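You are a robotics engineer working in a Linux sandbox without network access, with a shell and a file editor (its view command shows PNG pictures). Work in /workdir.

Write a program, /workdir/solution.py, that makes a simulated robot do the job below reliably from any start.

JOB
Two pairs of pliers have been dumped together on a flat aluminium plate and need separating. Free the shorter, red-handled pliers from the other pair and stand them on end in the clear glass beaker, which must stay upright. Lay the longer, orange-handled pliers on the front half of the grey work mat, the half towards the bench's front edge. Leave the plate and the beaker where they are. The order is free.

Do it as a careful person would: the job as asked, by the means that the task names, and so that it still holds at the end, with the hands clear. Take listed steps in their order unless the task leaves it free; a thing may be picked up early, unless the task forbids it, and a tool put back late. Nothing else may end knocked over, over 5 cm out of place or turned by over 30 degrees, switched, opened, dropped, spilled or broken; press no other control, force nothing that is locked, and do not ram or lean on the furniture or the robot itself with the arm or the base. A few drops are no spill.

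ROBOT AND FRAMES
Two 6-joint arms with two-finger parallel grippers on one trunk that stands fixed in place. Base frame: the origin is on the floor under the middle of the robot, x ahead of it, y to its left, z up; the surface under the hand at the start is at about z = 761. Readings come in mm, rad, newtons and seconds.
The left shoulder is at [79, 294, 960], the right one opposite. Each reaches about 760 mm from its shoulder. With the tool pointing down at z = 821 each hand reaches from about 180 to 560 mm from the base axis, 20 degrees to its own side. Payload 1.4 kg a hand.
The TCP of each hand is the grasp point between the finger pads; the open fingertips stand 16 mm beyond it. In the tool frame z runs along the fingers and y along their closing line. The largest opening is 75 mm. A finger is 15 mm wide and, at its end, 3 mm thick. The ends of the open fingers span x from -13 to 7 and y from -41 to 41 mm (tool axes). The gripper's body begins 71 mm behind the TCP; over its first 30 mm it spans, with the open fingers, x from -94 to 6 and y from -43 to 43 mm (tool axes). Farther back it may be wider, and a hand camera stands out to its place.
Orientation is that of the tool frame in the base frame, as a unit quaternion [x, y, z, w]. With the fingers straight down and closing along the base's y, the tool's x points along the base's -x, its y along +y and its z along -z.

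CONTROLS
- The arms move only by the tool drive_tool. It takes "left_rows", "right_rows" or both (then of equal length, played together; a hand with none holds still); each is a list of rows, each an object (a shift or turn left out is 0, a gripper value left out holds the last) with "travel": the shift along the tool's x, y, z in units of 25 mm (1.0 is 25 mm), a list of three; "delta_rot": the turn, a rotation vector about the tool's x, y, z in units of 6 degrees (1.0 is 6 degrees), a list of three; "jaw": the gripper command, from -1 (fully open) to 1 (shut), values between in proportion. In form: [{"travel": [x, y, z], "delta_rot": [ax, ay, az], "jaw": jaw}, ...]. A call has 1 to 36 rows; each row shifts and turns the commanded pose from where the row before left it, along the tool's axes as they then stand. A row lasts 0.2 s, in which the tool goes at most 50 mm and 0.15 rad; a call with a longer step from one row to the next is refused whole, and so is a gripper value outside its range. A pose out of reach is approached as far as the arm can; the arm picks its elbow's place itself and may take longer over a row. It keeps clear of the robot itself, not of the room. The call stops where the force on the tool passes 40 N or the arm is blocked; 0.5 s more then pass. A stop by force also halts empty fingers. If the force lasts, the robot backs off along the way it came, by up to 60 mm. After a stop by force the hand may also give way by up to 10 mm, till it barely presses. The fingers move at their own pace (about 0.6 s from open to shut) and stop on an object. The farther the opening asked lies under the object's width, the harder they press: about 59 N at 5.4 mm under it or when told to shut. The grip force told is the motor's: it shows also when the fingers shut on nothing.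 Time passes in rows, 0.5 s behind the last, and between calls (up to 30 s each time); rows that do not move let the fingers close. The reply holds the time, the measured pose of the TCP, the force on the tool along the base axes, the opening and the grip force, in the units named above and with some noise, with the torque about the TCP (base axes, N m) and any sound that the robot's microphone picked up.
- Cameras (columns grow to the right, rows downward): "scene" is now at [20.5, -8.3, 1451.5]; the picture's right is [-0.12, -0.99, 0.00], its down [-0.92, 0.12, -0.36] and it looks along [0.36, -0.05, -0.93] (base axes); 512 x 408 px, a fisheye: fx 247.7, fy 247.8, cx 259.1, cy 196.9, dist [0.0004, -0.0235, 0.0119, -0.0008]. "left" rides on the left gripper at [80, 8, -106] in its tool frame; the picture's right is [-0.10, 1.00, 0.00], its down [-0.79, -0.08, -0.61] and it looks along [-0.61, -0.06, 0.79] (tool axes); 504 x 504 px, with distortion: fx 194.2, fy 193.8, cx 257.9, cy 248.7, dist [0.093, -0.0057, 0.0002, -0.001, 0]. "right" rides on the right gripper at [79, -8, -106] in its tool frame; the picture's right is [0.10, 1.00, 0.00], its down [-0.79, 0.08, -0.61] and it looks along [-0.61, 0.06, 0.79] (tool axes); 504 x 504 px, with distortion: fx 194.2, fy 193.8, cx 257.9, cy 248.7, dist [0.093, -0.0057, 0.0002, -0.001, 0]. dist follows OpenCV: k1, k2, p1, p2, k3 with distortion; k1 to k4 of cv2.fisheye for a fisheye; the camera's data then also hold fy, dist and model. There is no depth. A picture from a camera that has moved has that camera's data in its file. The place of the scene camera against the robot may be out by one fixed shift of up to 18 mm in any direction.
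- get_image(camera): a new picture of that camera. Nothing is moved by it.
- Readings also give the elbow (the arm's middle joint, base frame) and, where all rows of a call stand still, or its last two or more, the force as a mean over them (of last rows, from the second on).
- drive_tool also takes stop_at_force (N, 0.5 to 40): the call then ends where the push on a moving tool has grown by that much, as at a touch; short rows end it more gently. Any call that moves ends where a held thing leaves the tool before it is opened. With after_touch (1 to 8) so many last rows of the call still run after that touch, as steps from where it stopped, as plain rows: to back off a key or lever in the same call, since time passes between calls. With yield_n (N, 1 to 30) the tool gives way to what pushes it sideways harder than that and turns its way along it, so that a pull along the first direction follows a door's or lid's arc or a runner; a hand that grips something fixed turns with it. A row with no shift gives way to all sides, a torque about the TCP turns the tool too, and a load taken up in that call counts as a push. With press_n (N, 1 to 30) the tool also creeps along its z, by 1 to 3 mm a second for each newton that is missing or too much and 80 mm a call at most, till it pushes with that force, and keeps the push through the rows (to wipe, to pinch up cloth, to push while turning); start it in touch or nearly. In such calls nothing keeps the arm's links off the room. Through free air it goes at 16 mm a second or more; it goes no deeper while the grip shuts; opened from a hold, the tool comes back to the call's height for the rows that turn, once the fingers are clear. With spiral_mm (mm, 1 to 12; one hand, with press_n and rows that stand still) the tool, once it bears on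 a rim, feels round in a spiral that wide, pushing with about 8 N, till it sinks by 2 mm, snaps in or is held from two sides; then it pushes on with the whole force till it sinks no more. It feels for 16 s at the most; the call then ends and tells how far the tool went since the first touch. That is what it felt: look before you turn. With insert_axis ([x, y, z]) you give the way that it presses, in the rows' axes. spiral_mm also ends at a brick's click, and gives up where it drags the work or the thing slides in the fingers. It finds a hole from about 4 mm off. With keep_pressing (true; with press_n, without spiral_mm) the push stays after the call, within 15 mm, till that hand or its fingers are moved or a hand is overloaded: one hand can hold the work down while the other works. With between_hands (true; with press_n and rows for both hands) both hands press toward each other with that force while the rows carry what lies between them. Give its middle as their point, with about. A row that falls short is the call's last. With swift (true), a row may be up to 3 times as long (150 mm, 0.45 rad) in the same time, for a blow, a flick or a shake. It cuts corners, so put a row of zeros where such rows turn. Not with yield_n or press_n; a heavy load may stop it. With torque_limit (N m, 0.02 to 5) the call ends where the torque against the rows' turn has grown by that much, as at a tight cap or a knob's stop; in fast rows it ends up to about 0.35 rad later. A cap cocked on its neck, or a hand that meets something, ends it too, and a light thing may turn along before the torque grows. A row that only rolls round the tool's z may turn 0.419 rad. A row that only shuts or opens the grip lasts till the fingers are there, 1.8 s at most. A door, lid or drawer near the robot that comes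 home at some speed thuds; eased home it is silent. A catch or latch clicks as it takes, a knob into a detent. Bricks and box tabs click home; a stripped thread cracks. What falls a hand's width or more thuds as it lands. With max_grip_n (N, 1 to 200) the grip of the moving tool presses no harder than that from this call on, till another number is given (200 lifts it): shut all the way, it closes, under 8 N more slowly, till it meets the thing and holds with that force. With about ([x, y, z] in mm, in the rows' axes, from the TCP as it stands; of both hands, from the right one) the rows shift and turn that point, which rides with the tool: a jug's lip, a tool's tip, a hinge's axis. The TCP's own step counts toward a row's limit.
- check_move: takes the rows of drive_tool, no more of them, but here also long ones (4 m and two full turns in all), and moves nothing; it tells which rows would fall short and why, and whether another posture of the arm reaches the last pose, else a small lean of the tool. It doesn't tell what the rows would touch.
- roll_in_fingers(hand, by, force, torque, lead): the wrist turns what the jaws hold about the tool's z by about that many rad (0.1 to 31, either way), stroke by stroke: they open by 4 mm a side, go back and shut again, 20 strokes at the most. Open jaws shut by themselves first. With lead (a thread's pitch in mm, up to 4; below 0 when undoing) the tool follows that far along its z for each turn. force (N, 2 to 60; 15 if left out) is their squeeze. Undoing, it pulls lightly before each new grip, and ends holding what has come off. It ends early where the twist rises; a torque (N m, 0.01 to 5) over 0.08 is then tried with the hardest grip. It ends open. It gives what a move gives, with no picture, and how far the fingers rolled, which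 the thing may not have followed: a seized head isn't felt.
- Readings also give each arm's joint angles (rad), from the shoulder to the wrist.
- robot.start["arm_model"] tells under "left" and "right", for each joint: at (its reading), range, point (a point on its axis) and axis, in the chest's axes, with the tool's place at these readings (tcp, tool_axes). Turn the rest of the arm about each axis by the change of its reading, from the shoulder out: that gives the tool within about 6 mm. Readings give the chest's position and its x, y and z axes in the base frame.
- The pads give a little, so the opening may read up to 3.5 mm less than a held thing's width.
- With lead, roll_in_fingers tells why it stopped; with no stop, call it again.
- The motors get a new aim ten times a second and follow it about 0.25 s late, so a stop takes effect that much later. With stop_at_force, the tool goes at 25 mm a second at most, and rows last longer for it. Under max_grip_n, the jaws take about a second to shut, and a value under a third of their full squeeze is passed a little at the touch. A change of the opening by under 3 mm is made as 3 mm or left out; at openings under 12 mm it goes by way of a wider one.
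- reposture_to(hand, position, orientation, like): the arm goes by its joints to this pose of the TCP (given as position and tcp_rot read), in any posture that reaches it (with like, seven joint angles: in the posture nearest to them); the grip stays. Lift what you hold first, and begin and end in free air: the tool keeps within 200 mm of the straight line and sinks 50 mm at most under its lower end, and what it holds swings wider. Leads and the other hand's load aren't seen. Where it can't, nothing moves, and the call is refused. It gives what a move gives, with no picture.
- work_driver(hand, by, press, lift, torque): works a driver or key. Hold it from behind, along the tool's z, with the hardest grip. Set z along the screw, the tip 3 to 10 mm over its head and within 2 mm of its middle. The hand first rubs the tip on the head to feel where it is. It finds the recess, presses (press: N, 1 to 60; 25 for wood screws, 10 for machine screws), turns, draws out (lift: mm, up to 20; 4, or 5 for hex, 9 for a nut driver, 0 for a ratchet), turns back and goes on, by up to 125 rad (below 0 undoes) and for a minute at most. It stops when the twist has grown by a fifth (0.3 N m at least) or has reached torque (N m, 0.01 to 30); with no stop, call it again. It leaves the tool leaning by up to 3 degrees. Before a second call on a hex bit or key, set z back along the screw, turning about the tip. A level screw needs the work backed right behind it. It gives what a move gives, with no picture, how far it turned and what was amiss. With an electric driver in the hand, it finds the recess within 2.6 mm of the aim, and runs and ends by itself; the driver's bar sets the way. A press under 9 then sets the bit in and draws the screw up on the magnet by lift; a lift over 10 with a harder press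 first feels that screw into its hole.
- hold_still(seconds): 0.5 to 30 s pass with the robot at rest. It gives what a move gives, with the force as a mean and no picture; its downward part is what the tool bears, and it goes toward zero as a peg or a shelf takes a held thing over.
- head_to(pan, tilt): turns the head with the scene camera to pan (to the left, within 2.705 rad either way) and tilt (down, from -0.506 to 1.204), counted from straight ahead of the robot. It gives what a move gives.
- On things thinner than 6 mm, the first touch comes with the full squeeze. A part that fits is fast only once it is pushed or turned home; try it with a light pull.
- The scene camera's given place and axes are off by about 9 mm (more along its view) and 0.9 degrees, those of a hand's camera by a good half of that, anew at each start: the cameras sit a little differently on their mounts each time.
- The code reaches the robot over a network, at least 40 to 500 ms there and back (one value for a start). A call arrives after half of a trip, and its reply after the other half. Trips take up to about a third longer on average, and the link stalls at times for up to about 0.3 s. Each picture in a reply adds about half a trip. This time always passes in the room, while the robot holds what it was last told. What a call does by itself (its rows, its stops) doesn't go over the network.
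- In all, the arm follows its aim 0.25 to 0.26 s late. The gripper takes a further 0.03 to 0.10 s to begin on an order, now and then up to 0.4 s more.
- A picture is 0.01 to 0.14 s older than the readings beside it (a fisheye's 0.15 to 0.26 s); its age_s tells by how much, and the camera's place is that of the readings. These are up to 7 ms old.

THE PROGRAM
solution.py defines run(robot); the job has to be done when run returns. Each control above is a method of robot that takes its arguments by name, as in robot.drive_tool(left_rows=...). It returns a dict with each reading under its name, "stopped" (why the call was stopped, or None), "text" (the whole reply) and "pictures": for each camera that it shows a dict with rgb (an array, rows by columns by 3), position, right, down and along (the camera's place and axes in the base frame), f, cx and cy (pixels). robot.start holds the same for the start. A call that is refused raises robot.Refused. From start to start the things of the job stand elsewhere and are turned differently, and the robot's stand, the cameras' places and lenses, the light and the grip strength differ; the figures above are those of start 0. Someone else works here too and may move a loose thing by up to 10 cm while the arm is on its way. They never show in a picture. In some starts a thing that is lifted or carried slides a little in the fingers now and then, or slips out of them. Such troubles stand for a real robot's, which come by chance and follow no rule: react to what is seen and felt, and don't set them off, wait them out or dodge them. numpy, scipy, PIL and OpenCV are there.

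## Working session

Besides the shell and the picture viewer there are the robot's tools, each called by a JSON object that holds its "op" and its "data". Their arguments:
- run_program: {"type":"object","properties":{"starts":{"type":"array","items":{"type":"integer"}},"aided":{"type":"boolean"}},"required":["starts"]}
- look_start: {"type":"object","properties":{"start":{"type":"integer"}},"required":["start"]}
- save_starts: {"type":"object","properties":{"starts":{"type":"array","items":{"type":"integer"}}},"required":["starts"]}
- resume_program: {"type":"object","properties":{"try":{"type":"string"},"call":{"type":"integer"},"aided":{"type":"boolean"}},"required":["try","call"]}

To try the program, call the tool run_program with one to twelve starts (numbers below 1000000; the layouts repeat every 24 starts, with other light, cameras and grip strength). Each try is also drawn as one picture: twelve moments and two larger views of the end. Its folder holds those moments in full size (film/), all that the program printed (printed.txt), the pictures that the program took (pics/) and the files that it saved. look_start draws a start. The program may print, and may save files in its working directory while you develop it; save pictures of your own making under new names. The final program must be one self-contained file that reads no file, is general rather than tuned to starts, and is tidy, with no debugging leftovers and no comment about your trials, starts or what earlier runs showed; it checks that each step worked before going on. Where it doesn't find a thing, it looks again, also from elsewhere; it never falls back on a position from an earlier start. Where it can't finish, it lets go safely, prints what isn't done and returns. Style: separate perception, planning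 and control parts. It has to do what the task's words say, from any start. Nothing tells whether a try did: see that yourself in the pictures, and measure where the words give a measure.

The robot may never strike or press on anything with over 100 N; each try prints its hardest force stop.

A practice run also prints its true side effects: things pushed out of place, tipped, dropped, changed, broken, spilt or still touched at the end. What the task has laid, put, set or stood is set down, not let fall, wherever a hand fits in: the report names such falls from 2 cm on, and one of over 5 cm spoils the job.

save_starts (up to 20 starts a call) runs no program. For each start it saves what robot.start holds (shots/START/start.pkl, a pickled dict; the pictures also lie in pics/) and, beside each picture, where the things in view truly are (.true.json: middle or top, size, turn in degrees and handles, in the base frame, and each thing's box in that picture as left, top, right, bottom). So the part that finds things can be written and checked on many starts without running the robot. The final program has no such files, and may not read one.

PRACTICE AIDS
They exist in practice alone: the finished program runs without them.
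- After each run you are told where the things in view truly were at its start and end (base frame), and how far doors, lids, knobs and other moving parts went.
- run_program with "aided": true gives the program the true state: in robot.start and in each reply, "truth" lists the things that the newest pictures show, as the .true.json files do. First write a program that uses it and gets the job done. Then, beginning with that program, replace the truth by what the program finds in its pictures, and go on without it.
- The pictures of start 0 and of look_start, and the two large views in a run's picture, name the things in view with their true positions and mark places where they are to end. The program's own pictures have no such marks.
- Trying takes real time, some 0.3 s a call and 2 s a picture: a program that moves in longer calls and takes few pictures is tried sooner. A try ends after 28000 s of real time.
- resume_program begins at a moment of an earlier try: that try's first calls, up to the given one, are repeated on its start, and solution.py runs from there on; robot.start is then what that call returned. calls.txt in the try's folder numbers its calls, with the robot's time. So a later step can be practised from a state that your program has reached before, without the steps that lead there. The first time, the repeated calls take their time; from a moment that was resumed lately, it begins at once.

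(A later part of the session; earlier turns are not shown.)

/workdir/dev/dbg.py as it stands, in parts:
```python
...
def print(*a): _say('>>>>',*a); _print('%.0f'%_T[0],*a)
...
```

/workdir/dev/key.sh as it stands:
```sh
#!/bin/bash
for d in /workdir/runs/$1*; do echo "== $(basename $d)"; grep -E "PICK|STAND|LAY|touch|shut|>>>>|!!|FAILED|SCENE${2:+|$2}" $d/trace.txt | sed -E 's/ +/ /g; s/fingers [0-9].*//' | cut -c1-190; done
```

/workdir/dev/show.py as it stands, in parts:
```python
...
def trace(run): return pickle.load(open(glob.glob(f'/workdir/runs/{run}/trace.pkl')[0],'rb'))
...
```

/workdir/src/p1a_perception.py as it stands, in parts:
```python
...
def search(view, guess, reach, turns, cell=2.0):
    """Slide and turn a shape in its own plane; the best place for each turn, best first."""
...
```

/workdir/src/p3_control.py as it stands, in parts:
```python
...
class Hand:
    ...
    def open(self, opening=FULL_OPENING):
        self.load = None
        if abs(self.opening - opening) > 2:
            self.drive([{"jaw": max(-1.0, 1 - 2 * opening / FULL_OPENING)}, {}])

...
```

{"op": "run_program", "data": {"starts": [0,1,9,11,15,17,21,23]}}

```text
start 0: the program ran to its end; ended at 264 s after 153 calls; force stops 0; side effects: none; picture: runs/020_start0/film.png
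truly, at the start (base frame, mm): pliers middle [320.0, 85.0, 789.0], turned -91.0 degrees; water pump pliers middle [320.0, 79.0, 777.0], turned -90.0 degrees; grey work mat top [530.0, 215.0, 762.0], turned -90.0 degrees; big fan flashlight button middle [490.0, 238.0, 910.0], slid to -0.0 (shut 0.0, open 1.0); big fan flashlight middle [523.0, 228.0, 882.0], turned 73.0 degrees; aluminium cooling plate middle [320.0, 80.0, 765.0], turned -90.0 degrees; lab beaker middle [350.0, -191.0, 808.0], turned -6.0 degrees; big fan flashlight tail cap middle [524.0, 228.0, 772.0], turned 73.0 degrees; nail brush middle [460.0, -135.0, 778.0], turned -85.0 degrees; cotton swab middle [495.0, -45.0, 764.0], turned -10.0 degrees; battery pack middle [520.0, 475.0, 816.0], turned 60.0 degrees; led board middle [550.0, -35.0, 764.0], turned -90.0 degrees; solder spool middle [491.0, -246.0, 782.0], turned -60.0 degrees; solder spool middle [673.0, 109.0, 783.0], turned -113.0 degrees; cotton swab middle [546.0, -122.0, 763.0], turned -3.0 degrees; cotton swab middle [542.0, -144.0, 763.0], turned 4.0 degrees
truly, at the end (base frame, mm): pliers middle [362.0, -181.0, 851.0], turned -82.0 degrees; beaker top [354.0, -194.0, 765.0], turned -7.0 degrees; water pump pliers middle [465.0, 165.0, 770.0], turned 94.0 degrees; grey work mat top [530.0, 215.0, 762.0], turned -90.0 degrees; big fan flashlight middle [523.0, 228.0, 882.0], turned 73.0 degrees; lab beaker middle [352.0, -194.0, 808.0], turned -7.0 degrees; battery pack middle [520.0, 475.0, 816.0], turned 60.0 degrees; soldering iron cord middle [493.0, -450.0, 767.0]; battery cell middle [482.0, 556.0, 799.0], turned -90.0 degrees; alcohol bottle cap middle [475.0, -685.0, 894.0], turned -80.0 degrees; cell rack middle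 [465.0, 590.0, 776.0], turned -90.0 degrees; solder spool middle [491.0, -246.0, 782.0], turned -60.0 degrees; battery cell middle [482.0, 624.0, 799.0], turned -20.0 degrees; soldering iron middle [594.0, -330.0, 807.0], turned 0.0 degrees; alcohol bottle middle [475.0, -685.0, 830.0], turned -80.0 degrees; big fan flashlight tail cap middle [524.0, 228.0, 772.0], turned 73.0 degrees
truly, parts that move: big fan flashlight button slides from 0 (shut) to 1 (open) mm: -0 at the start, -0 to -0 on the way, -0 at the end; solder station heat dial turns from -120 (shut) to 120 (open) degrees: -120 at the start, -120 to -120 on the way, -120 at the end; charger go key slides from 0 (shut) to 2 (open) mm: -0 at the start, -0 to -0 on the way, -0 at the end; fine tweezers arm turns from 0 (shut) to 2 (open) degrees: -0 at the start, -0 to -0 on the way, -0 at the end; big fan flashlight cooling fan turns from 0 (shut) to 360 (open) degrees: -0 at the start, -0 to -0 on the way, -0 at the end; solder station power switch turns from -12 (shut) to 12 (open) degrees: -12 at the start, -12 to -12 on the way, -12 at the end
119 Setback: the orange pliers are not where they were.
T 264

start 1: the program ran to its end; ended at 170 s after 119 calls; force stops 0; side effects: none; picture: runs/020_start1/film.png
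truly, at the start (base frame, mm): pliers middle [420.0, 35.0, 789.0], turned -91.0 degrees; beaker top [321.0, -173.0, 765.0], turned 106.0 degrees; water pump pliers middle [420.0, 29.0, 777.0], turned -90.0 degrees; grey work mat top [630.0, 165.0, 762.0], turned -90.0 degrees; lab beaker middle [321.0, -175.0, 808.0], turned 106.0 degrees; aluminium cooling plate middle [420.0, 30.0, 765.0], turned -90.0 degrees; nail brush middle [560.0, -185.0, 778.0], turned -85.0 degrees; big fan flashlight button middle [590.0, 188.0, 910.0], slid to -0.0 (shut 0.0, open 1.0); solder spool middle [591.0, -296.0, 782.0], turned -60.0 degrees; cotton swab middle [595.0, -95.0, 764.0], turned -10.0 degrees; big fan flashlight middle [623.0, 178.0, 882.0], turned 73.0 degrees; cotton swab middle [642.0, -194.0, 763.0], turned 4.0 degrees; cotton swab middle [646.0, -172.0, 763.0], turned -3.0 degrees; led board middle [650.0, -85.0, 764.0], turned -90.0 degrees; big fan flashlight tail cap middle [624.0, 178.0, 772.0], turned 73.0 degrees; fine tweezers arm middle [684.0, -104.0, 765.0], turned to -0.0 degrees (shut 0.0, open 2.0)
truly, at the end (base frame, mm): pliers middle [336.0, -171.0, 851.0], turned -116.0 degrees; beaker top [321.0, -174.0, 765.0], turned 106.0 degrees; water pump pliers middle [572.0, 233.0, 770.0], turned -93.0 degrees; grey work mat top [630.0, 165.0, 762.0], turned -90.0 degrees; lab beaker middle [322.0, -176.0, 808.0], turned 106.0 degrees; battery cell middle [582.0, 506.0, 799.0], turned -90.0 degrees; cell rack middle [565.0, 540.0, 776.0], turned -90.0 degrees; battery pack middle [620.0, 425.0, 816.0], turned 60.0 degrees; battery cell middle [582.0, 574.0, 799.0], turned -20.0 degrees; solder spool middle [591.0, -296.0, 782.0], turned -60.0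 degrees; soldering iron cord middle [593.0, -500.0, 767.0]; big fan flashlight middle [623.0, 178.0, 882.0], turned 73.0 degrees
truly, parts that move: big fan flashlight button slides from 0 (shut) to 1 (open) mm: -0 at the start, -0 to -0 on the way, -0 at the end; fine tweezers arm turns from 0 (shut) to 2 (open) degrees: -0 at the start, -0 to -0 on the way, -0 at the end; big fan flashlight cooling fan turns from 0 (shut) to 360 (open) degrees: -0 at the start, -0 to -0 on the way, -0 at the end; black tweezers arm turns from 0 (shut) to 4 (open) degrees: -0 at the start, -0 to -0 on the way, -0 at the end
T 169

start 9: the program ran to its end; ended at 166 s after 118 calls; force stops 0; side effects: none; picture: runs/020_start9/film.png
truly, at the start (base frame, mm): pliers middle [370.0, 135.0, 789.0], turned -91.0 degrees; beaker top [305.0, -120.0, 765.0], turned -64.0 degrees; water pump pliers middle [370.0, 129.0, 777.0], turned -90.0 degrees; grey work mat top [580.0, 265.0, 762.0], turned -90.0 degrees; lab beaker middle [304.0, -118.0, 808.0], turned -64.0 degrees; aluminium cooling plate middle [370.0, 130.0, 765.0], turned -90.0 degrees; big fan flashlight button middle [540.0, 288.0, 910.0], slid to -0.0 (shut 0.0, open 1.0); big fan flashlight middle [573.0, 278.0, 882.0], turned 73.0 degrees; nail brush middle [510.0, -85.0, 778.0], turned -85.0 degrees; big fan flashlight tail cap middle [574.0, 278.0, 772.0], turned 73.0 degrees; solder spool middle [541.0, -196.0, 782.0], turned -60.0 degrees; cotton swab middle [545.0, 5.0, 764.0], turned -10.0 degrees; cotton swab middle [592.0, -94.0, 763.0], turned 4.0 degrees; cotton swab middle [596.0, -72.0, 763.0], turned -3.0 degrees; battery pack middle [570.0, 525.0, 816.0], turned 60.0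 degrees; led board middle [600.0, 15.0, 764.0], turned -90.0 degrees
truly, at the end (base frame, mm): pliers middle [320.0, -119.0, 851.0], turned -142.0 degrees; beaker top [305.0, -121.0, 765.0], turned -64.0 degrees; water pump pliers middle [521.0, 157.0, 770.0], turned 94.0 degrees; grey work mat top [580.0, 265.0, 762.0], turned -90.0 degrees; big fan flashlight middle [573.0, 278.0, 882.0], turned 73.0 degrees; lab beaker middle [305.0, -120.0, 808.0], turned -64.0 degrees; alcohol bottle cap middle [525.0, -635.0, 894.0], turned -80.0 degrees; soldering iron cord middle [543.0, -400.0, 767.0]; battery pack middle [570.0, 525.0, 816.0], turned 60.0 degrees; aluminium cooling plate middle [371.0, 130.0, 765.0], turned -90.0 degrees; battery cell middle [532.0, 606.0, 799.0], turned -90.0 degrees; alcohol bottle middle [525.0, -635.0, 830.0], turned -80.0 degrees; big fan flashlight tail cap middle [574.0, 278.0, 772.0], turned 73.0 degrees; cell rack middle [515.0, 640.0, 776.0], turned -90.0 degrees; solder spool middle [541.0, -196.0, 782.0], turned -60.0 degrees; soldering iron middle [644.0, -280.0, 807.0], turned 0.0 degrees
truly, parts that move: big fan flashlight button slides from 0 (shut) to 1 (open) mm: -0 at the start, -0 to -0 on the way, -0 at the end; fine tweezers arm turns from 0 (shut) to 2 (open) degrees: -0 at the start, -0 to -0 on the way, -0 at the end; big fan flashlight cooling fan turns from 0 (shut) to 360 (open) degrees: -0 at the start, -0 to -0 on the way, -0 at the end
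T 166

start 11: the program ran to its end; ended at 311 s after 222 calls; force stops 0; side effects: none; picture: runs/020_start11/film.png
truly, at the start (base frame, mm): pliers middle [420.0, 135.0, 789.0], turned -91.0 degrees; beaker top [446.0, -98.0, 765.0], turned -114.0 degrees; water pump pliers middle [420.0, 129.0, 777.0], turned -90.0 degrees; grey work mat top [630.0, 265.0, 762.0], turned -90.0 degrees; aluminium cooling plate middle [420.0, 130.0, 765.0], turned -90.0 degrees; lab beaker middle [447.0, -96.0, 808.0], turned -114.0 degrees; big fan flashlight middle [623.0, 278.0, 882.0], turned 73.0 degrees; big fan flashlight tail cap middle [624.0, 278.0, 772.0], turned 73.0 degrees; cotton swab middle [595.0, 5.0, 764.0], turned -10.0 degrees; nail brush middle [560.0, -85.0, 778.0], turned -85.0 degrees; led board middle [650.0, 15.0, 764.0], turned -90.0 degrees; solder spool middle [591.0, -196.0, 782.0], turned -60.0 degrees; fine tweezers arm middle [684.0, -4.0, 765.0], turned to -0.0 degrees (shut 0.0, open 2.0)
truly, at the end (base frame, mm): pliers middle [456.0, -89.0, 849.0], turned -116.0 degrees; beaker top [448.0, -101.0, 765.0], turned -114.0 degrees; water pump pliers middle [565.0, 214.0, 770.0], turned 92.0 degrees; grey work mat top [630.0, 265.0, 762.0], turned -90.0 degrees; big fan flashlight middle [623.0, 278.0, 882.0], turned 73.0 degrees; alcohol bottle cap middle [575.0, -635.0, 894.0], turned -80.0 degrees; aluminium cooling plate middle [421.0, 129.0, 765.0], turned -90.0 degrees; soldering iron cord middle [593.0, -400.0, 767.0]; lab beaker middle [448.0, -99.0, 808.0], turned -114.0 degrees; battery pack middle [620.0, 525.0, 816.0], turned 60.0 degrees; battery cell middle [582.0, 606.0, 799.0], turned -90.0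 degrees; alcohol bottle middle [575.0, -635.0, 830.0], turned -80.0 degrees
truly, parts that move: fine tweezers arm turns from 0 (shut) to 2 (open) degrees: -0 at the start, -0 to -0 on the way, -0 at the end; big fan flashlight button slides from 0 (shut) to 1 (open) mm: -0 at the start, -0 to -0 on the way, -0 at the end; big fan flashlight cooling fan turns from 0 (shut) to 360 (open) degrees: -0 at the start, -0 to -0 on the way, -0 at the end; charger go key slides from 0 (shut) to 2 (open) mm: -0 at the start, -0 to -0 on the way, -0 at the end
36 Setback: the red pliers have slipped out of the fingers.
94 Setback: the fingers did not shut on the red pliers alone.
T 311

start 15: the program ran to its end; ended at 717 s after 471 calls; force stops 0; side effects: none; picture: runs/020_start15/film.png
truly, at the start (base frame, mm): pliers middle [370.0, 35.0, 789.0], turned -91.0 degrees; beaker top [353.0, -290.0, 765.0], turned -176.0 degrees; water pump pliers middle [370.0, 29.0, 777.0], turned -90.0 degrees; grey work mat top [580.0, 165.0, 762.0], turned -90.0 degrees; aluminium cooling plate middle [370.0, 30.0, 765.0], turned -90.0 degrees; lab beaker middle [355.0, -290.0, 808.0], turned -176.0 degrees; big fan flashlight button middle [540.0, 188.0, 910.0], slid to -0.0 (shut 0.0, open 1.0); big fan flashlight middle [573.0, 178.0, 882.0], turned 73.0 degrees; nail brush middle [510.0, -185.0, 778.0], turned -85.0 degrees; cotton swab middle [545.0, -95.0, 764.0], turned -10.0 degrees; big fan flashlight tail cap middle [574.0, 178.0, 772.0], turned 73.0 degrees; solder spool middle [541.0, -296.0, 782.0], turned -60.0 degrees; cotton swab middle [592.0, -194.0, 763.0], turned 4.0 degrees; cotton swab middle [596.0, -172.0, 763.0], turned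 -3.0 degrees; led board middle [600.0, -85.0, 764.0], turned -90.0 degrees; fine tweezers arm middle [634.0, -104.0, 765.0], turned to -0.0 degrees (shut 0.0, open 2.0)
truly, at the end (base frame, mm): pliers middle [346.0, 282.0, 769.0], turned -140.0 degrees; water pump pliers middle [522.0, 244.0, 770.0], turned -92.0 degrees; grey work mat top [580.0, 165.0, 762.0], turned -90.0 degrees; lab beaker middle [355.0, -290.0, 808.0], turned -176.0 degrees; battery cell middle [532.0, 506.0, 799.0], turned -90.0 degrees; battery pack middle [570.0, 425.0, 816.0], turned 60.0 degrees; cell rack middle [515.0, 540.0, 776.0], turned -90.0 degrees; solder spool middle [541.0, -296.0, 782.0], turned -60.0 degrees; battery cell middle [532.0, 574.0, 799.0], turned -20.0 degrees; soldering iron cord middle [543.0, -500.0, 767.0]; big fan flashlight middle [573.0, 178.0, 882.0], turned 73.0 degrees; nail brush middle [510.0, -185.0, 778.0], turned -85.0 degrees; soldering iron middle [644.0, -380.0, 807.0], turned 0.0 degrees; charger lid middle [638.0, 580.0, 871.0], turned to -0.0 degrees (shut 0.0, open 105.0)
truly, parts that move: big fan flashlight button slides from 0 (shut) to 1 (open) mm: -0 at the start, -0 to -0 on the way, -0 at the end; fine tweezers arm turns from 0 (shut) to 2 (open) degrees: -0 at the start, -0 to -0 on the way, -0 at the end; charger lid turns from 0 (shut) to 105 (open) degrees: -0 at the start, -0 to -0 on the way, -0 at the end; big fan flashlight cooling fan turns from 0 (shut) to 360 (open) degrees: -0 at the start, -0 to -0 on the way, -0 at the end; charger go key slides from 0 (shut) to 2 (open) mm: -0 at the start, -0 to -0 on the way, -0 at the end; black tweezers arm turns from 0 (shut) to 4 (open) degrees: -0 at the start, -0 to -0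 on the way, -0 at the end
42 Setback: the red pliers have slipped out of the fingers.
83 Setback: the red pliers have slipped out of the fingers.
144 Setback: the orange pliers came along.
274 Setback: the red pliers have slipped out of the fingers.
323 Setback: the fingers did not shut on the red pliers alone.
443 Setback: the red pliers have slipped out of the fingers.
480 Setback: the red pliers have slipped out of the fingers.
521 Setback: the red pliers have slipped out of the fingers.
573 Setback: the orange pliers have slipped out of the fingers.
627 Setback: the orange pliers have slipped out of the fingers.
716 Not done: the red pliers do not stand in the beaker.
T 716

start 17: the program ran to its end; ended at 151 s after 106 calls; force stops 0; side effects: none; picture: runs/020_start17/film.png
truly, at the start (base frame, mm): pliers middle [370.0, 135.0, 789.0], turned -91.0 degrees; beaker top [349.0, -267.0, 765.0], turned -26.0 degrees; water pump pliers middle [370.0, 129.0, 777.0], turned -90.0 degrees; grey work mat top [580.0, 265.0, 762.0], turned -90.0 degrees; aluminium cooling plate middle [370.0, 130.0, 765.0], turned -90.0 degrees; lab beaker middle [347.0, -266.0, 808.0], turned -26.0 degrees; big fan flashlight button middle [540.0, 288.0, 910.0], slid to -0.0 (shut 0.0, open 1.0); big fan flashlight middle [573.0, 278.0, 882.0], turned 73.0 degrees; nail brush middle [510.0, -85.0, 778.0], turned -85.0 degrees; solder spool middle [541.0, -196.0, 782.0], turned -60.0 degrees; cotton swab middle [545.0, 5.0, 764.0], turned -10.0 degrees; big fan flashlight tail cap middle [574.0, 278.0, 772.0], turned 73.0 degrees; cotton swab middle [592.0, -94.0, 763.0], turned 4.0 degrees; cotton swab middle [596.0, -72.0, 763.0], turned -3.0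 degrees; led board middle [600.0, 15.0, 764.0], turned -90.0 degrees
truly, at the end (base frame, mm): pliers middle [354.0, -253.0, 849.0], turned -75.0 degrees; beaker top [350.0, -269.0, 765.0], turned -27.0 degrees; water pump pliers middle [535.0, 176.0, 770.0], turned 101.0 degrees; grey work mat top [580.0, 265.0, 762.0], turned -90.0 degrees; lab beaker middle [348.0, -268.0, 808.0], turned -27.0 degrees; big fan flashlight middle [573.0, 278.0, 882.0], turned 73.0 degrees; alcohol bottle cap middle [525.0, -635.0, 894.0], turned -80.0 degrees; soldering iron cord middle [543.0, -400.0, 767.0]; battery pack middle [570.0, 525.0, 816.0], turned 60.0 degrees; battery cell middle [532.0, 606.0, 799.0], turned -90.0 degrees; alcohol bottle middle [525.0, -635.0, 830.0], turned -80.0 degrees; aluminium cooling plate middle [370.0, 130.0, 765.0], turned -90.0 degrees; cell rack middle [515.0, 640.0, 776.0], turned -90.0 degrees; solder spool middle [541.0, -196.0, 782.0], turned -60.0 degrees; big fan flashlight tail cap middle [574.0, 278.0, 772.0], turned 73.0 degrees; battery cell middle [532.0, 674.0, 799.0], turned -20.0 degrees
truly, parts that move: big fan flashlight button slides from 0 (shut) to 1 (open) mm: -0 at the start, -0 to -0 on the way, -0 at the end; fine tweezers arm turns from 0 (shut) to 2 (open) degrees: -0 at the start, -0 to -0 on the way, -0 at the end; big fan flashlight cooling fan turns from 0 (shut) to 360 (open) degrees: -0 at the start, -0 to -0 on the way, -0 at the end; solder station heat dial turns from -120 (shut) to 120 (open) degrees: -120 at the start, -120 to -120 on the way, -120 at the end; solder station power switch turns from -12 (shut) to 12 (open) degrees: -12 at the start, -12 to -12 on the way, -12 at the end
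T 151

start 21: the program ran to its end; ended at 141 s after 108 calls; force stops 0; side effects: none; picture: runs/020_start21/film.png
truly, at the start (base frame, mm): pliers middle [370.0, 85.0, 789.0], turned -91.0 degrees; beaker top [407.0, -186.0, 765.0], turned 86.0 degrees; water pump pliers middle [370.0, 79.0, 777.0], turned -90.0 degrees; grey work mat top [580.0, 215.0, 762.0], turned -90.0 degrees; lab beaker middle [407.0, -188.0, 808.0], turned 86.0 degrees; aluminium cooling plate middle [370.0, 80.0, 765.0], turned -90.0 degrees; big fan flashlight button middle [540.0, 238.0, 910.0], slid to -0.0 (shut 0.0, open 1.0); nail brush middle [510.0, -135.0, 778.0], turned -85.0 degrees; big fan flashlight middle [573.0, 228.0, 882.0], turned 73.0 degrees; cotton swab middle [545.0, -45.0, 764.0], turned -10.0 degrees; solder spool middle [541.0, -246.0, 782.0], turned -60.0 degrees; big fan flashlight tail cap middle [574.0, 228.0, 772.0], turned 73.0 degrees; cotton swab middle [592.0, -144.0, 763.0], turned 4.0 degrees; cotton swab middle [596.0, -122.0, 763.0], turned -3.0 degrees; led board middle [600.0, -35.0, 764.0], turned -90.0 degrees; fine tweezers arm middle [634.0, -54.0, 765.0], turned to -0.0 degrees (shut 0.0, open 2.0)
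truly, at the end (base frame, mm): pliers middle [417.0, -177.0, 850.0], turned -106.0 degrees; beaker top [408.0, -187.0, 765.0], turned 86.0 degrees; water pump pliers middle [518.0, 288.0, 770.0], turned -92.0 degrees; grey work mat top [580.0, 215.0, 762.0], turned -90.0 degrees; lab beaker middle [408.0, -189.0, 808.0], turned 86.0 degrees; big fan flashlight middle [573.0, 228.0, 882.0], turned 73.0 degrees; battery pack middle [570.0, 475.0, 816.0], turned 60.0 degrees; battery cell middle [532.0, 556.0, 799.0], turned -90.0 degrees; soldering iron cord middle [543.0, -450.0, 767.0]; cell rack middle [515.0, 590.0, 776.0], turned -90.0 degrees; solder spool middle [541.0, -246.0, 782.0], turned -60.0 degrees; battery cell middle [532.0, 624.0, 799.0], turned -20.0 degrees; aluminium cooling plate middle [371.0, 80.0, 765.0], turned -90.0 degrees; soldering iron middle [644.0, -330.0, 807.0], turned 0.0 degrees; alcohol bottle middle [525.0, -685.0, 830.0], turned -80.0 degrees; big fan flashlight tail cap middle [574.0, 228.0, 772.0], turned 73.0 degrees
truly, parts that move: big fan flashlight button slides from 0 (shut) to 1 (open) mm: -0 at the start, -0 to -0 on the way, -0 at the end; fine tweezers arm turns from 0 (shut) to 2 (open) degrees: -0 at the start, -0 to -0 on the way, -0 at the end; big fan flashlight cooling fan turns from 0 (shut) to 360 (open) degrees: -0 at the start, -0 to -0 on the way, -0 at the end; black tweezers arm turns from 0 (shut) to 4 (open) degrees: -0 at the start, -0 to -0 on the way, -0 at the end
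T 141

start 23: the program ran to its end; ended at 270 s after 184 calls; force stops 0; side effects: none; picture: runs/020_start23/film.png
truly, at the start (base frame, mm): pliers middle [420.0, 35.0, 789.0], turned -91.0 degrees; beaker top [395.0, -165.0, 765.0], turned -118.0 degrees; water pump pliers middle [420.0, 29.0, 777.0], turned -90.0 degrees; grey work mat top [630.0, 165.0, 762.0], turned -90.0 degrees; lab beaker middle [396.0, -164.0, 808.0], turned -118.0 degrees; aluminium cooling plate middle [420.0, 30.0, 765.0], turned -90.0 degrees; big fan flashlight button middle [590.0, 188.0, 910.0], slid to -0.0 (shut 0.0, open 1.0); nail brush middle [560.0, -185.0, 778.0], turned -85.0 degrees; big fan flashlight middle [623.0, 178.0, 882.0], turned 73.0 degrees; cotton swab middle [595.0, -95.0, 764.0], turned -10.0 degrees; big fan flashlight tail cap middle [624.0, 178.0, 772.0], turned 73.0 degrees; solder spool middle [591.0, -296.0, 782.0], turned -60.0 degrees; cotton swab middle [646.0, -172.0, 763.0], turned -3.0 degrees; cotton swab middle [642.0, -194.0, 763.0], turned 4.0 degrees; led board middle [650.0, -85.0, 764.0], turned -90.0 degrees; fine tweezers arm middle [684.0, -104.0, 765.0], turned to -0.0 degrees (shut 0.0, open 2.0)
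truly, at the end (base frame, mm): pliers middle [410.0, -162.0, 851.0], turned -149.0 degrees; beaker top [395.0, -165.0, 765.0], turned -118.0 degrees; water pump pliers middle [565.0, 306.0, 770.0], turned -93.0 degrees; grey work mat top [630.0, 165.0, 762.0], turned -90.0 degrees; lab beaker middle [396.0, -164.0, 808.0], turned -118.0 degrees; battery cell middle [582.0, 506.0, 799.0], turned -90.0 degrees; cell rack middle [565.0, 540.0, 776.0], turned -90.0 degrees; battery pack middle [620.0, 425.0, 816.0], turned 60.0 degrees; battery cell middle [582.0, 574.0, 799.0], turned -20.0 degrees; solder spool middle [591.0, -296.0, 782.0], turned -60.0 degrees; soldering iron cord middle [593.0, -500.0, 767.0]; big fan flashlight middle [623.0, 178.0, 882.0], turned 73.0 degrees
truly, parts that move: big fan flashlight button slides from 0 (shut) to 1 (open) mm: -0 at the start, -0 to -0 on the way, -0 at the end; fine tweezers arm turns from 0 (shut) to 2 (open) degrees: -0 at the start, -0 to -0 on the way, -0 at the end; big fan flashlight cooling fan turns from 0 (shut) to 360 (open) degrees: -0 at the start, -0 to -0 on the way, -0 at the end; charger lid turns from 0 (shut) to 105 (open) degrees: -0 at the start, -0 to -0 on the way, -0 at the end
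38 Setback: the red pliers have slipped out of the fingers.
136 Setback: the orange pliers are not where they were.
T 270
```

```bash
cd /workdir; for d in runs/01[3-9]* runs/020*; do [ -f $d/trace.txt ] && awk -v n=$(basename $d) '/ shut /{t=$1; s=$3; ns++} /PICK/{p=$0} /held thing left/{k++; match($0,/row [0-9]+/); q=p; sub(/.*PICK /,"",q); printf "%s dt %.1f %s shut %s %s\n",n,$1-t,substr($0,RSTART,RLENGTH),s,substr(q,1,3)}' $d/trace.txt; done; dev/key.sh 020_start15 'held' | grep -v "'put_aside'\|plate FAILED" | cut -c1-150 | head -120
```

```text
013_start4 dt 2.9 row 7 shut 54.4 red
013_start7 dt 4.3 row 6 shut 54.1 red
013_start7 dt 4.7 row 6 shut 53.1 red
016_start11 dt 3.9 row 4 shut 52.6 red
016_start7 dt 3.8 row 6 shut 52.2 ora
017_start11 dt 4.4 row 6 shut 13.2 red
017_start6 dt 2.3 row 7 shut 13.6 red
017_start6 dt 4.2 row 5 shut 14.3 red
017_start6 dt 2.1 row 7 shut 13.3 red
017_start6 dt 4.2 row 4 shut 54.1 red
018_start17 dt 3.8 row 4 shut 24.9 red
018_start6 dt 3.8 row 3 shut 24.1 red
018_start6 dt 10.2 row 3 shut 25.2 red
018_start6 dt 3.3 row 1 shut 53.7 red
018_start6 dt 4.0 row 4 shut 52.4 ora
018_start6 dt 4.0 row 4 shut 52.4 ora
019_start13 dt 15.4 row 5 shut 54.4 ora
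019_start8 dt 3.1 row 1 shut 53.6 red
020_start11 dt 4.3 row 6 shut 54.2 red
020_start15 dt 4.6 row 6 shut 53.6 red
020_start15 dt 4.4 row 4 shut 55.7 red
020_start15 dt 11.0 row 25 shut 53.9 red
020_start15 dt 4.3 row 5 shut 53.9 red
020_start15 dt 4.3 row 4 shut 53.6 red
020_start15 dt 5.0 row 6 shut 53.9 red
020_start15 dt 2.7 row 7 shut 53.4 ora
020_start15 dt 2.2 row 7 shut 55.7 ora
020_start23 dt 6.9 row 9 shut 53.5 red
== 020_start15
 8.9 #3 SCENE plate [396. 7.2] rim [ 379.6 -313.1] stands False {'orange': [398, 47, 776, -89, 0, 82], 'red': [406, 48, 788, -91, 1, 94]}
 8.9 PICK red ['handles', 'finish'] ('0.61', 'left', 12, 1, 25, -4.0, 75)
 17.9 #4 near FAILED 18/17 [396.1 46.9 776. ] [-90.3 -0.5 -0.4] splay -0.1
 17.9 PICK red ['handles', 'finish'] ('1.00', 'left', 12, 1, 30, -4.8, 75)
 37.7 shut 53.6 
 42.3 !! drive_tool stopped in row 6 (left hand): the held thing left the tool; the commanded pose is now the measured one | []
 42.3 >>>> Setback: the red pliers have slipped out of the fingers.
 48.5 #8 SCENE plate [396.3 6.7] rim [ 380.1 -313.2] stands False {'orange': [403, 48, 776, -93, 1, 71], 'red': [395, 59, 788, -97, 0, 94]}
 48.5 PICK red ['handles', 'finish'] ('0.82', 'left', 12, 1, 20, 6.7, 75)
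 60.5 PICK red ['handles', 'finish'] ('0.56', 'left', 12, 1, 25, 6.5, 75)
 79.0 shut 55.7 
 83.4 !! drive_tool stopped in row 4 (left hand): the held thing left the tool; the commanded pose is now the measured one | []
 83.4 >>>> Setback: the red pliers have slipped out of the fingers.
 89.5 #13 SCENE plate [396.5 7. ] rim [ 379.9 -313.1] stands False {'orange': [394, 61, 776, -92, 0, 70], 'red': [390, 67, 788, -105, 0, 94]}
 89.5 PICK red ['handles', 'finish'] ('0.91', 'left', 12, 1, 20, 4.2, 75)
101.4 PICK red ['handles', 'finish'] ('0.95', 'left', 12, 1, 20, 4.0, 75)
120.0 shut 56.8 
124.3 #18 held 67/68 change [ 3.6 -0.6 1.2] [-7.3 -1.7 -0.9] grip at [5.5 1.1 9.9] splay 0.1
124.3 #18 held 22/27 change [ 0.1 -2.4 -0. ] [ 0.1 -0.1 -0. ] grip at [ 4.1 -0.6 23.8] splay 0.2
140.0 touch True lowest z 786.4 ypr [-112.3 -3.9 0.5] lag [-3.6 9.5 -7.2]
143.9 >>>> Setback: the orange pliers came along.
149.8 #19 SCENE plate [396.5 7. ] rim [ 379.9 -313.1] stands False {'orange': [396, 60, 776, -92, 0, 72], 'red': [397, 62, 788, -112, 0, 94]}
149.8 PICK red ['handles', 'finish'] ('0.43', 'left', 12, 1, 12, 1.0, 75)
165.2 PICK red ['handles', 'finish'] ('0.55', 'left', 12, 1, 12, 1.7, 75)
190.1 shut 24.6 
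194.4 #24 held 60/61 change [ 0.3 -5.8 0.1] [ 3.3 -0.2 -0.4] grip at [92.9 0.2 8.2] splay 0.2
194.4 #24 held FAILED 1/7 change [-15.6 -4.9 -23.2] [-2.2 -9.3 -3.8] grip at [111.4 -23.1 29. ] splay -0.1
194.4 LAY 1.07 (array([333.4, 228.4, 769. ]), array([-105., 0., 0.]))
198.9 #25 held 63/64 change [ 1.3 3.5 -9.3] [-2.1 -4.4 -2.8] grip at [92.7 -0.5 10.4] splay 0.2
200.9 #26 held 62/64 change [-0.1 0.1 -0.2] [ 0. 0.1 -0.1] grip at [92.8 -0.6 10.8] splay 0.3
204.5 #27 held 66/66 change [ 0.3 1.5 -6.2] [-1. -3. -0.1] grip at [93.3 -0.5 12.2] splay 0.3
218.6 touch True lowest z 771.1 ypr [-105.1 0.3 1. ] lag [-1.5 -3.3 6. ]
218.6 #28 held 65/66 change [-0. 0.1 -0.2] [-0. -0. 0.] grip at [93.3 -0.7 12.3] splay 0.2
234.0 #29 SCENE plate [395.9 6.8] rim [ 379.8 -313. ] stands False {'orange': [395, 60, 776, -93, 0, 94], 'red': [350, 268, 768, -106, 0, 92]}
234.0 PICK red ['handles', 'finish'] ('1.02', 'left', 12, 1, 25, 0.0, 74)
241.8 PICK red ['handles', 'finish'] ('1.02', 'left', 12, 1, 25, 0.0, 75)
261.6 touch True tips z 762.6 lag [-0. -0.1 10.5]
263.3 shut 53.9 
267.5 #34 held 62/65 change [ 0.4 0.3 -0.1] [ 0.4 -0.5 -0. ] grip at [ 6.6 -0.3 14.9] splay 0.5
267.5 STAND 1.03 -75 dip 25
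274.3 !! drive_tool stopped in row 25 (left hand): the held thing left the tool; the commanded pose is now the measured one | ['heard: thud']
274.3 >>>> Setback: the red pliers have slipped out of the fingers.
280.1 #35 SCENE plate [396. 7.3] rim [ 379.7 -313. ] stands False {'orange': [396, 61, 776, -93, 0, 94], 'red': [503, 315, 769, -96, 0, 90]}
280.1 PICK red ['handles', 'finish'] None
294.4 PICK red ['handles', 'finish'] None
299.4 #37 ground FAILED 11/42
304.8 #38 ground FAILED 8/36
311.2 #39 ground FAILED 11/33
319.1 touch True tips z 758.3 lag [ 0.9 -0.7 10.9]
321.0 shut 13.0 
322.6 >>>> Setback: the fingers did not shut on the red pliers alone.
344.4 #40 SCENE plate [395.9 7.2] rim [ 380. -312.8] stands False {'orange': [395, 61, 776, -93, 0, 94], 'red': [521, 313, 769, -101, 0, 92]}
344.4 PICK red ['handles', 'finish'] None
353.6 PICK red ['handles', 'finish'] None
371.2 touch True tips z 766.3 lag [ 2.8 -2.8 11.4]
373.0 shut 24.4 
377.2 #45 held FAILED 11/18 change [-16.1 -1.8 -24.6] [-1.7 -4.8 -0. ] grip at [114.3 5. 31.6] splay -0.1
377.2 LAY 1.07 (array([343.5, 212.5, 769. ]), array([-120., 0., 0.]))
381.6 #46 held FAILED 13/20 change [ -6.9 -1.4 -23.3] [ 0.3 -14.1 -0.6] grip at [108.8 0.7 13.5] splay -0.1
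383.7 #47 held FAILED 10/22 change [ -1.3 -1.3 -21.3] [ -2. -13.4 0.3] grip at [102.7 4.6 14.3] splay -0.1
387.4 #48 held FAILED 10/18 change [ 10.2 -0.4 -19.6] [ -0.8 -11.6 -0.3] grip at [90.7 1.4 18.2] splay -0.1
398.5 touch True lowest z 764.9 ypr [-120.1 -0. -0.1] lag [ 0.8 -1.1 5.4]
398.5 #49 held FAILED 10/18 change [ 5.7 -0.6 -20.4] [-0.5 -9.8 -0.3] grip at [94.6 1.3 20.9] splay -0.1
410.0 #50 SCENE plate [395.9 6.5] rim [ 379.9 -313.1] stands False {'orange': [395, 60, 776, -93, 0, 94], 'red': [356, 246, 769, -116, 0, 90]}
410.0 PICK red ['handles', 'finish'] ('1.02', 'left', 12, 1, 25, 0.0, 75)
418.5 PICK red ['handles', 'finish'] ('1.02', 'left', 12, 1, 25, 0.0, 75)
437.3 touch True tips z 760.7 lag [ 0.2 1.7 12.3]
438.9 shut 53.9 
443.2 !! drive_tool stopped in row 5 (left hand): the held thing left the tool; the commanded pose is now the measured one | []
443.2 >>>> Setback: the red pliers have slipped out of the fingers.
447.9 #55 SCENE plate [396. 7.] rim [ 380.3 -313.1] stands False {'orange': [395, 60, 776, -93, 0, 94], 'red': [362, 254, 769, -121, 0, 87]}
447.9 PICK red ['handles', 'finish'] ('1.02', 'left', 12, 1, 25, 0.0, 74)
456.5 PICK red ['handles', 'finish'] ('1.02', 'left', 12, 1, 25, 0.0, 75)
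474.4 touch True tips z 761.4 lag [ 1.3 0. 10.8]
476.0 shut 53.6 
480.3 !! drive_tool stopped in row 4 (left hand): the held thing left the tool; the commanded pose is now the measured one | []
480.3 >>>> Setback: the red pliers have slipped out of the fingers.
485.0 #60 SCENE plate [395.7 7. ] rim [ 379.7 -313.1] stands False {'orange': [395, 60, 776, -93, 0, 94], 'red': [367, 264, 769, -123, 0, 90]}
485.0 PICK red ['handles', 'finish'] ('1.00', 'left', 12, 1, 25, 0.0, 74)
493.7 PICK red ['handles', 'finish'] ('1.02', 'left', 12, 1, 25, 0.0, 75)
514.7 touch True tips z 761.4 lag [ 0.3 -1.8 11.5]
516.4 shut 53.9 
521.4 !! drive_tool stopped in row 6 (left hand): the held thing left the tool; the commanded pose is now the measured one | []
521.4 >>>> Setback: the red pliers have slipped out of the fingers.
525.8 #65 SCENE plate [395.8 7. ] rim [ 379.7 -313.1] stands False {'orange': [395, 61, 776, -93, 0, 94], 'red': [403, 274, 769, -140, 0, 90]}
525.8 PICK orange ['handles', 'finish'] ('0.62', 'left', 50, 1, 24, 0.0, 75)
537.2 PICK orange ['handles', 'finish'] ('0.62', 'left', 50, 1, 24, 0.0, 74)
568.7 touch True tips z 768.9 lag [ 2.7 -2.4 12.3]
570.6 shut 53.4 
573.3 !! drive_tool stopped in row 7 (left hand): the held thing left the tool; the commanded pose is now the measured one | []
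573.3 >>>> Setback: the orange pliers have slipped out of the fingers.
580.2 #70 SCENE plate [396.9 6.7] rim [ 379.9 -313.1] stands False {'orange': [392, 66, 776, -93, 0, 94], 'red': [403, 274, 769, -140, 0, 87]}
580.2 PICK orange ['handles', 'finish'] ('0.73', 'left', 30, 1, 12, 0.0, 74)
591.5 PICK orange ['handles', 'finish'] ('0.66', 'left', 30, 1, 12, 0.0, 75)
622.8 touch True tips z 770.9 lag [-1. 0.9 10.3]
625.1 shut 55.7 
627.3 !! drive_tool stopped in row 7 (left hand): the held thing left the tool; the commanded pose is now the measured one | []
627.3 >>>> Setback: the orange pliers have slipped out of the fingers.
633.8 #75 SCENE plate [396.9 6.2] rim [ 380.2 -313.7] stands False {'orange': [388, 72, 775, -92, 0, 94], 'red': [403, 274, 769, -140, 0, 89]}
633.8 PICK orange ['handles', 'finish'] ('0.66', 'left', 30, 1, 12, 0.0, 74)
645.4 PICK orange ['handles', 'finish'] ('0.66', 'left', 30, 1, 12, 0.0, 75)
677.7 touch True tips z 770.9 lag [ 0.9 1.3 10.1]
679.3 shut 55.7 
683.5 #80 held 48/60 change [0.6 0.3 0. ] [ 0.4 -0.1 0. ] grip at [29.7 -0.6 12.1] splay 0.1
683.5 LAY 0.83 (array([540.4, 220.7, 775.7]), array([-92., 0., 15.]))
688.6 #81 held 46/60 change [0.5 0.5 0. ] [-0.6 -0.1 -0. ] grip at [29.2 -0.9 12.1] splay 0.1
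690.4 #82 held 49/60 change [ 0.3 -0. 0. ] [ 0.1 -0.1 -0.1] grip at [29. -0.9 12. ] splay 0.0
694.0 #83 held 47/60 change [ 0.1 -0.5 0. ] [-0. -0.2 -0. ] grip at [28.9 -0.4 11.9] splay -0.1
704.0 touch True lowest z 768.9 ypr [-91.6 -0.5 15.3] lag [-7. 4.2 -0.1]
704.0 #84 held 46/60 change [0.1 0.4 0. ] [-0.5 -0.4 0. ] grip at [28.9 -0.5 11.6] splay -0.2
716.1 #85 SCENE plate [396.8 6.6] rim [ 379.6 -312.9] stands False {'orange': [550, 260, 769, -92, 0, 93], 'red': [403, 274, 769, -141, 0, 90]}
716.1 >>>> Not done: the red pliers do not stand in the beaker.
```

```bash
cd /workdir && cat > dev/t54.py <<'EOF'
import glob,re,sys,numpy as np
for d in sorted(glob.glob('/workdir/runs/01[5-9]*')+glob.glob('/workdir/runs/02*'),key=lambda d:(int(d.split('start')[1]),d)):
    try: L=open(d+'/trace.txt').read().split('\n')
    except: continue
    out=[]; cur=None; last=None
    for l in L:
        if ' shut ' in l and '>>>>' not in l: cur=[float(l.split()[2]),[]]; out.append(cur); last=None
        m=re.search(r'#(\d+) held (\d+)/\d+ change \[(.*?)\] \[(.*?)\] grip at \[(.*?)\]',l)
        if m and cur and m[1]!=last:
            last=m[1]; g=np.array(m[5].split(),float); c=np.array(m[3].split(),float); r=np.array(m[4].split(),float)
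            cur[1].append('%.0f'%g[2]+('(%.0f,%.0f,p%.0f,y%.0f)'%(c[0],c[2],r[1],r[0]) if abs(c[[0,2]]).max()>1.5 or abs(r[1])>2 else ''))
        if 'held thing left' in l: cur[1].append('SLIP')
    print(d.split('/')[-1],' | '.join(('' if c[0]>40 else 'h:')+' '.join(c[1][:1]+[x for x in c[1][1:] if '(' in x or x=='SLIP']) for c in out if c[1] and c[0]>20))
EOF
python dev/t54.py
```

```text
020_start0 12 12(2,0,p4,y1) | 12
020_start1 11 | 12
015_start2 11 | 13
015_start3 11 10(-2,1,p0,y1) | 9
015_start4 12 | 11
016_start5 12 | 12
017_start6 12 | 12 | SLIP | 12
018_start6 h:11 | h:10 | h:SLIP | h:9 SLIP | SLIP | 14 | SLIP | SLIP | 12 7(-3,0,p-5,y-0) 22(2,-26,p-11,y1)
019_start6 12 | 12
016_start7 12 | SLIP | 10 13(0,-4,p-1,y-0)
019_start8 SLIP | 12 | 10
020_start9 11(2,-1,p-0,y4) | 12
019_start10 11 | 12 10(3,0,p-3,y-0)
016_start11 SLIP
017_start11 11 | 12 | 15 | 13 | 12 18(10,-26,p-25,y0)
018_start11 14 | 12 17(10,-25,p-26,y-2) 13(-4,2,p-1,y-0)
020_start11 SLIP | h:9 12(1,-10,p-5,y-0) | 15(2,-3,p2,y-2) | 11 10(-0,-2,p-3,y1)
016_start12 10(5,2,p1,y3) | 12
019_start13 12 | 15 SLIP
019_start14 11 | 12
020_start15 SLIP | SLIP | 10(4,1,p-2,y-7) | h:8 10(1,-9,p-4,y-2) 12(0,-6,p-3,y-1) | 15 SLIP | SLIP | SLIP | SLIP | SLIP | SLIP | 12
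015_start16 12 | 15
016_start17 13 | 13 16(4,-12,p-16,y0)
017_start17 12 | 15(-2,-7,p-5,y-0)
018_start17 h:SLIP
020_start17 11 | 12 10(2,-5,p-7,y-0)
019_start18 9(4,3,p2,y2) | 13 18(2,-9,p-6,y-1)
019_start19 h:14(2,-9,p-4,y2) | 15 | 12
019_start20 12 | 13
020_start21 11 | 10
016_start22 11 | 12
020_start23 12 SLIP | 15 | 11
```

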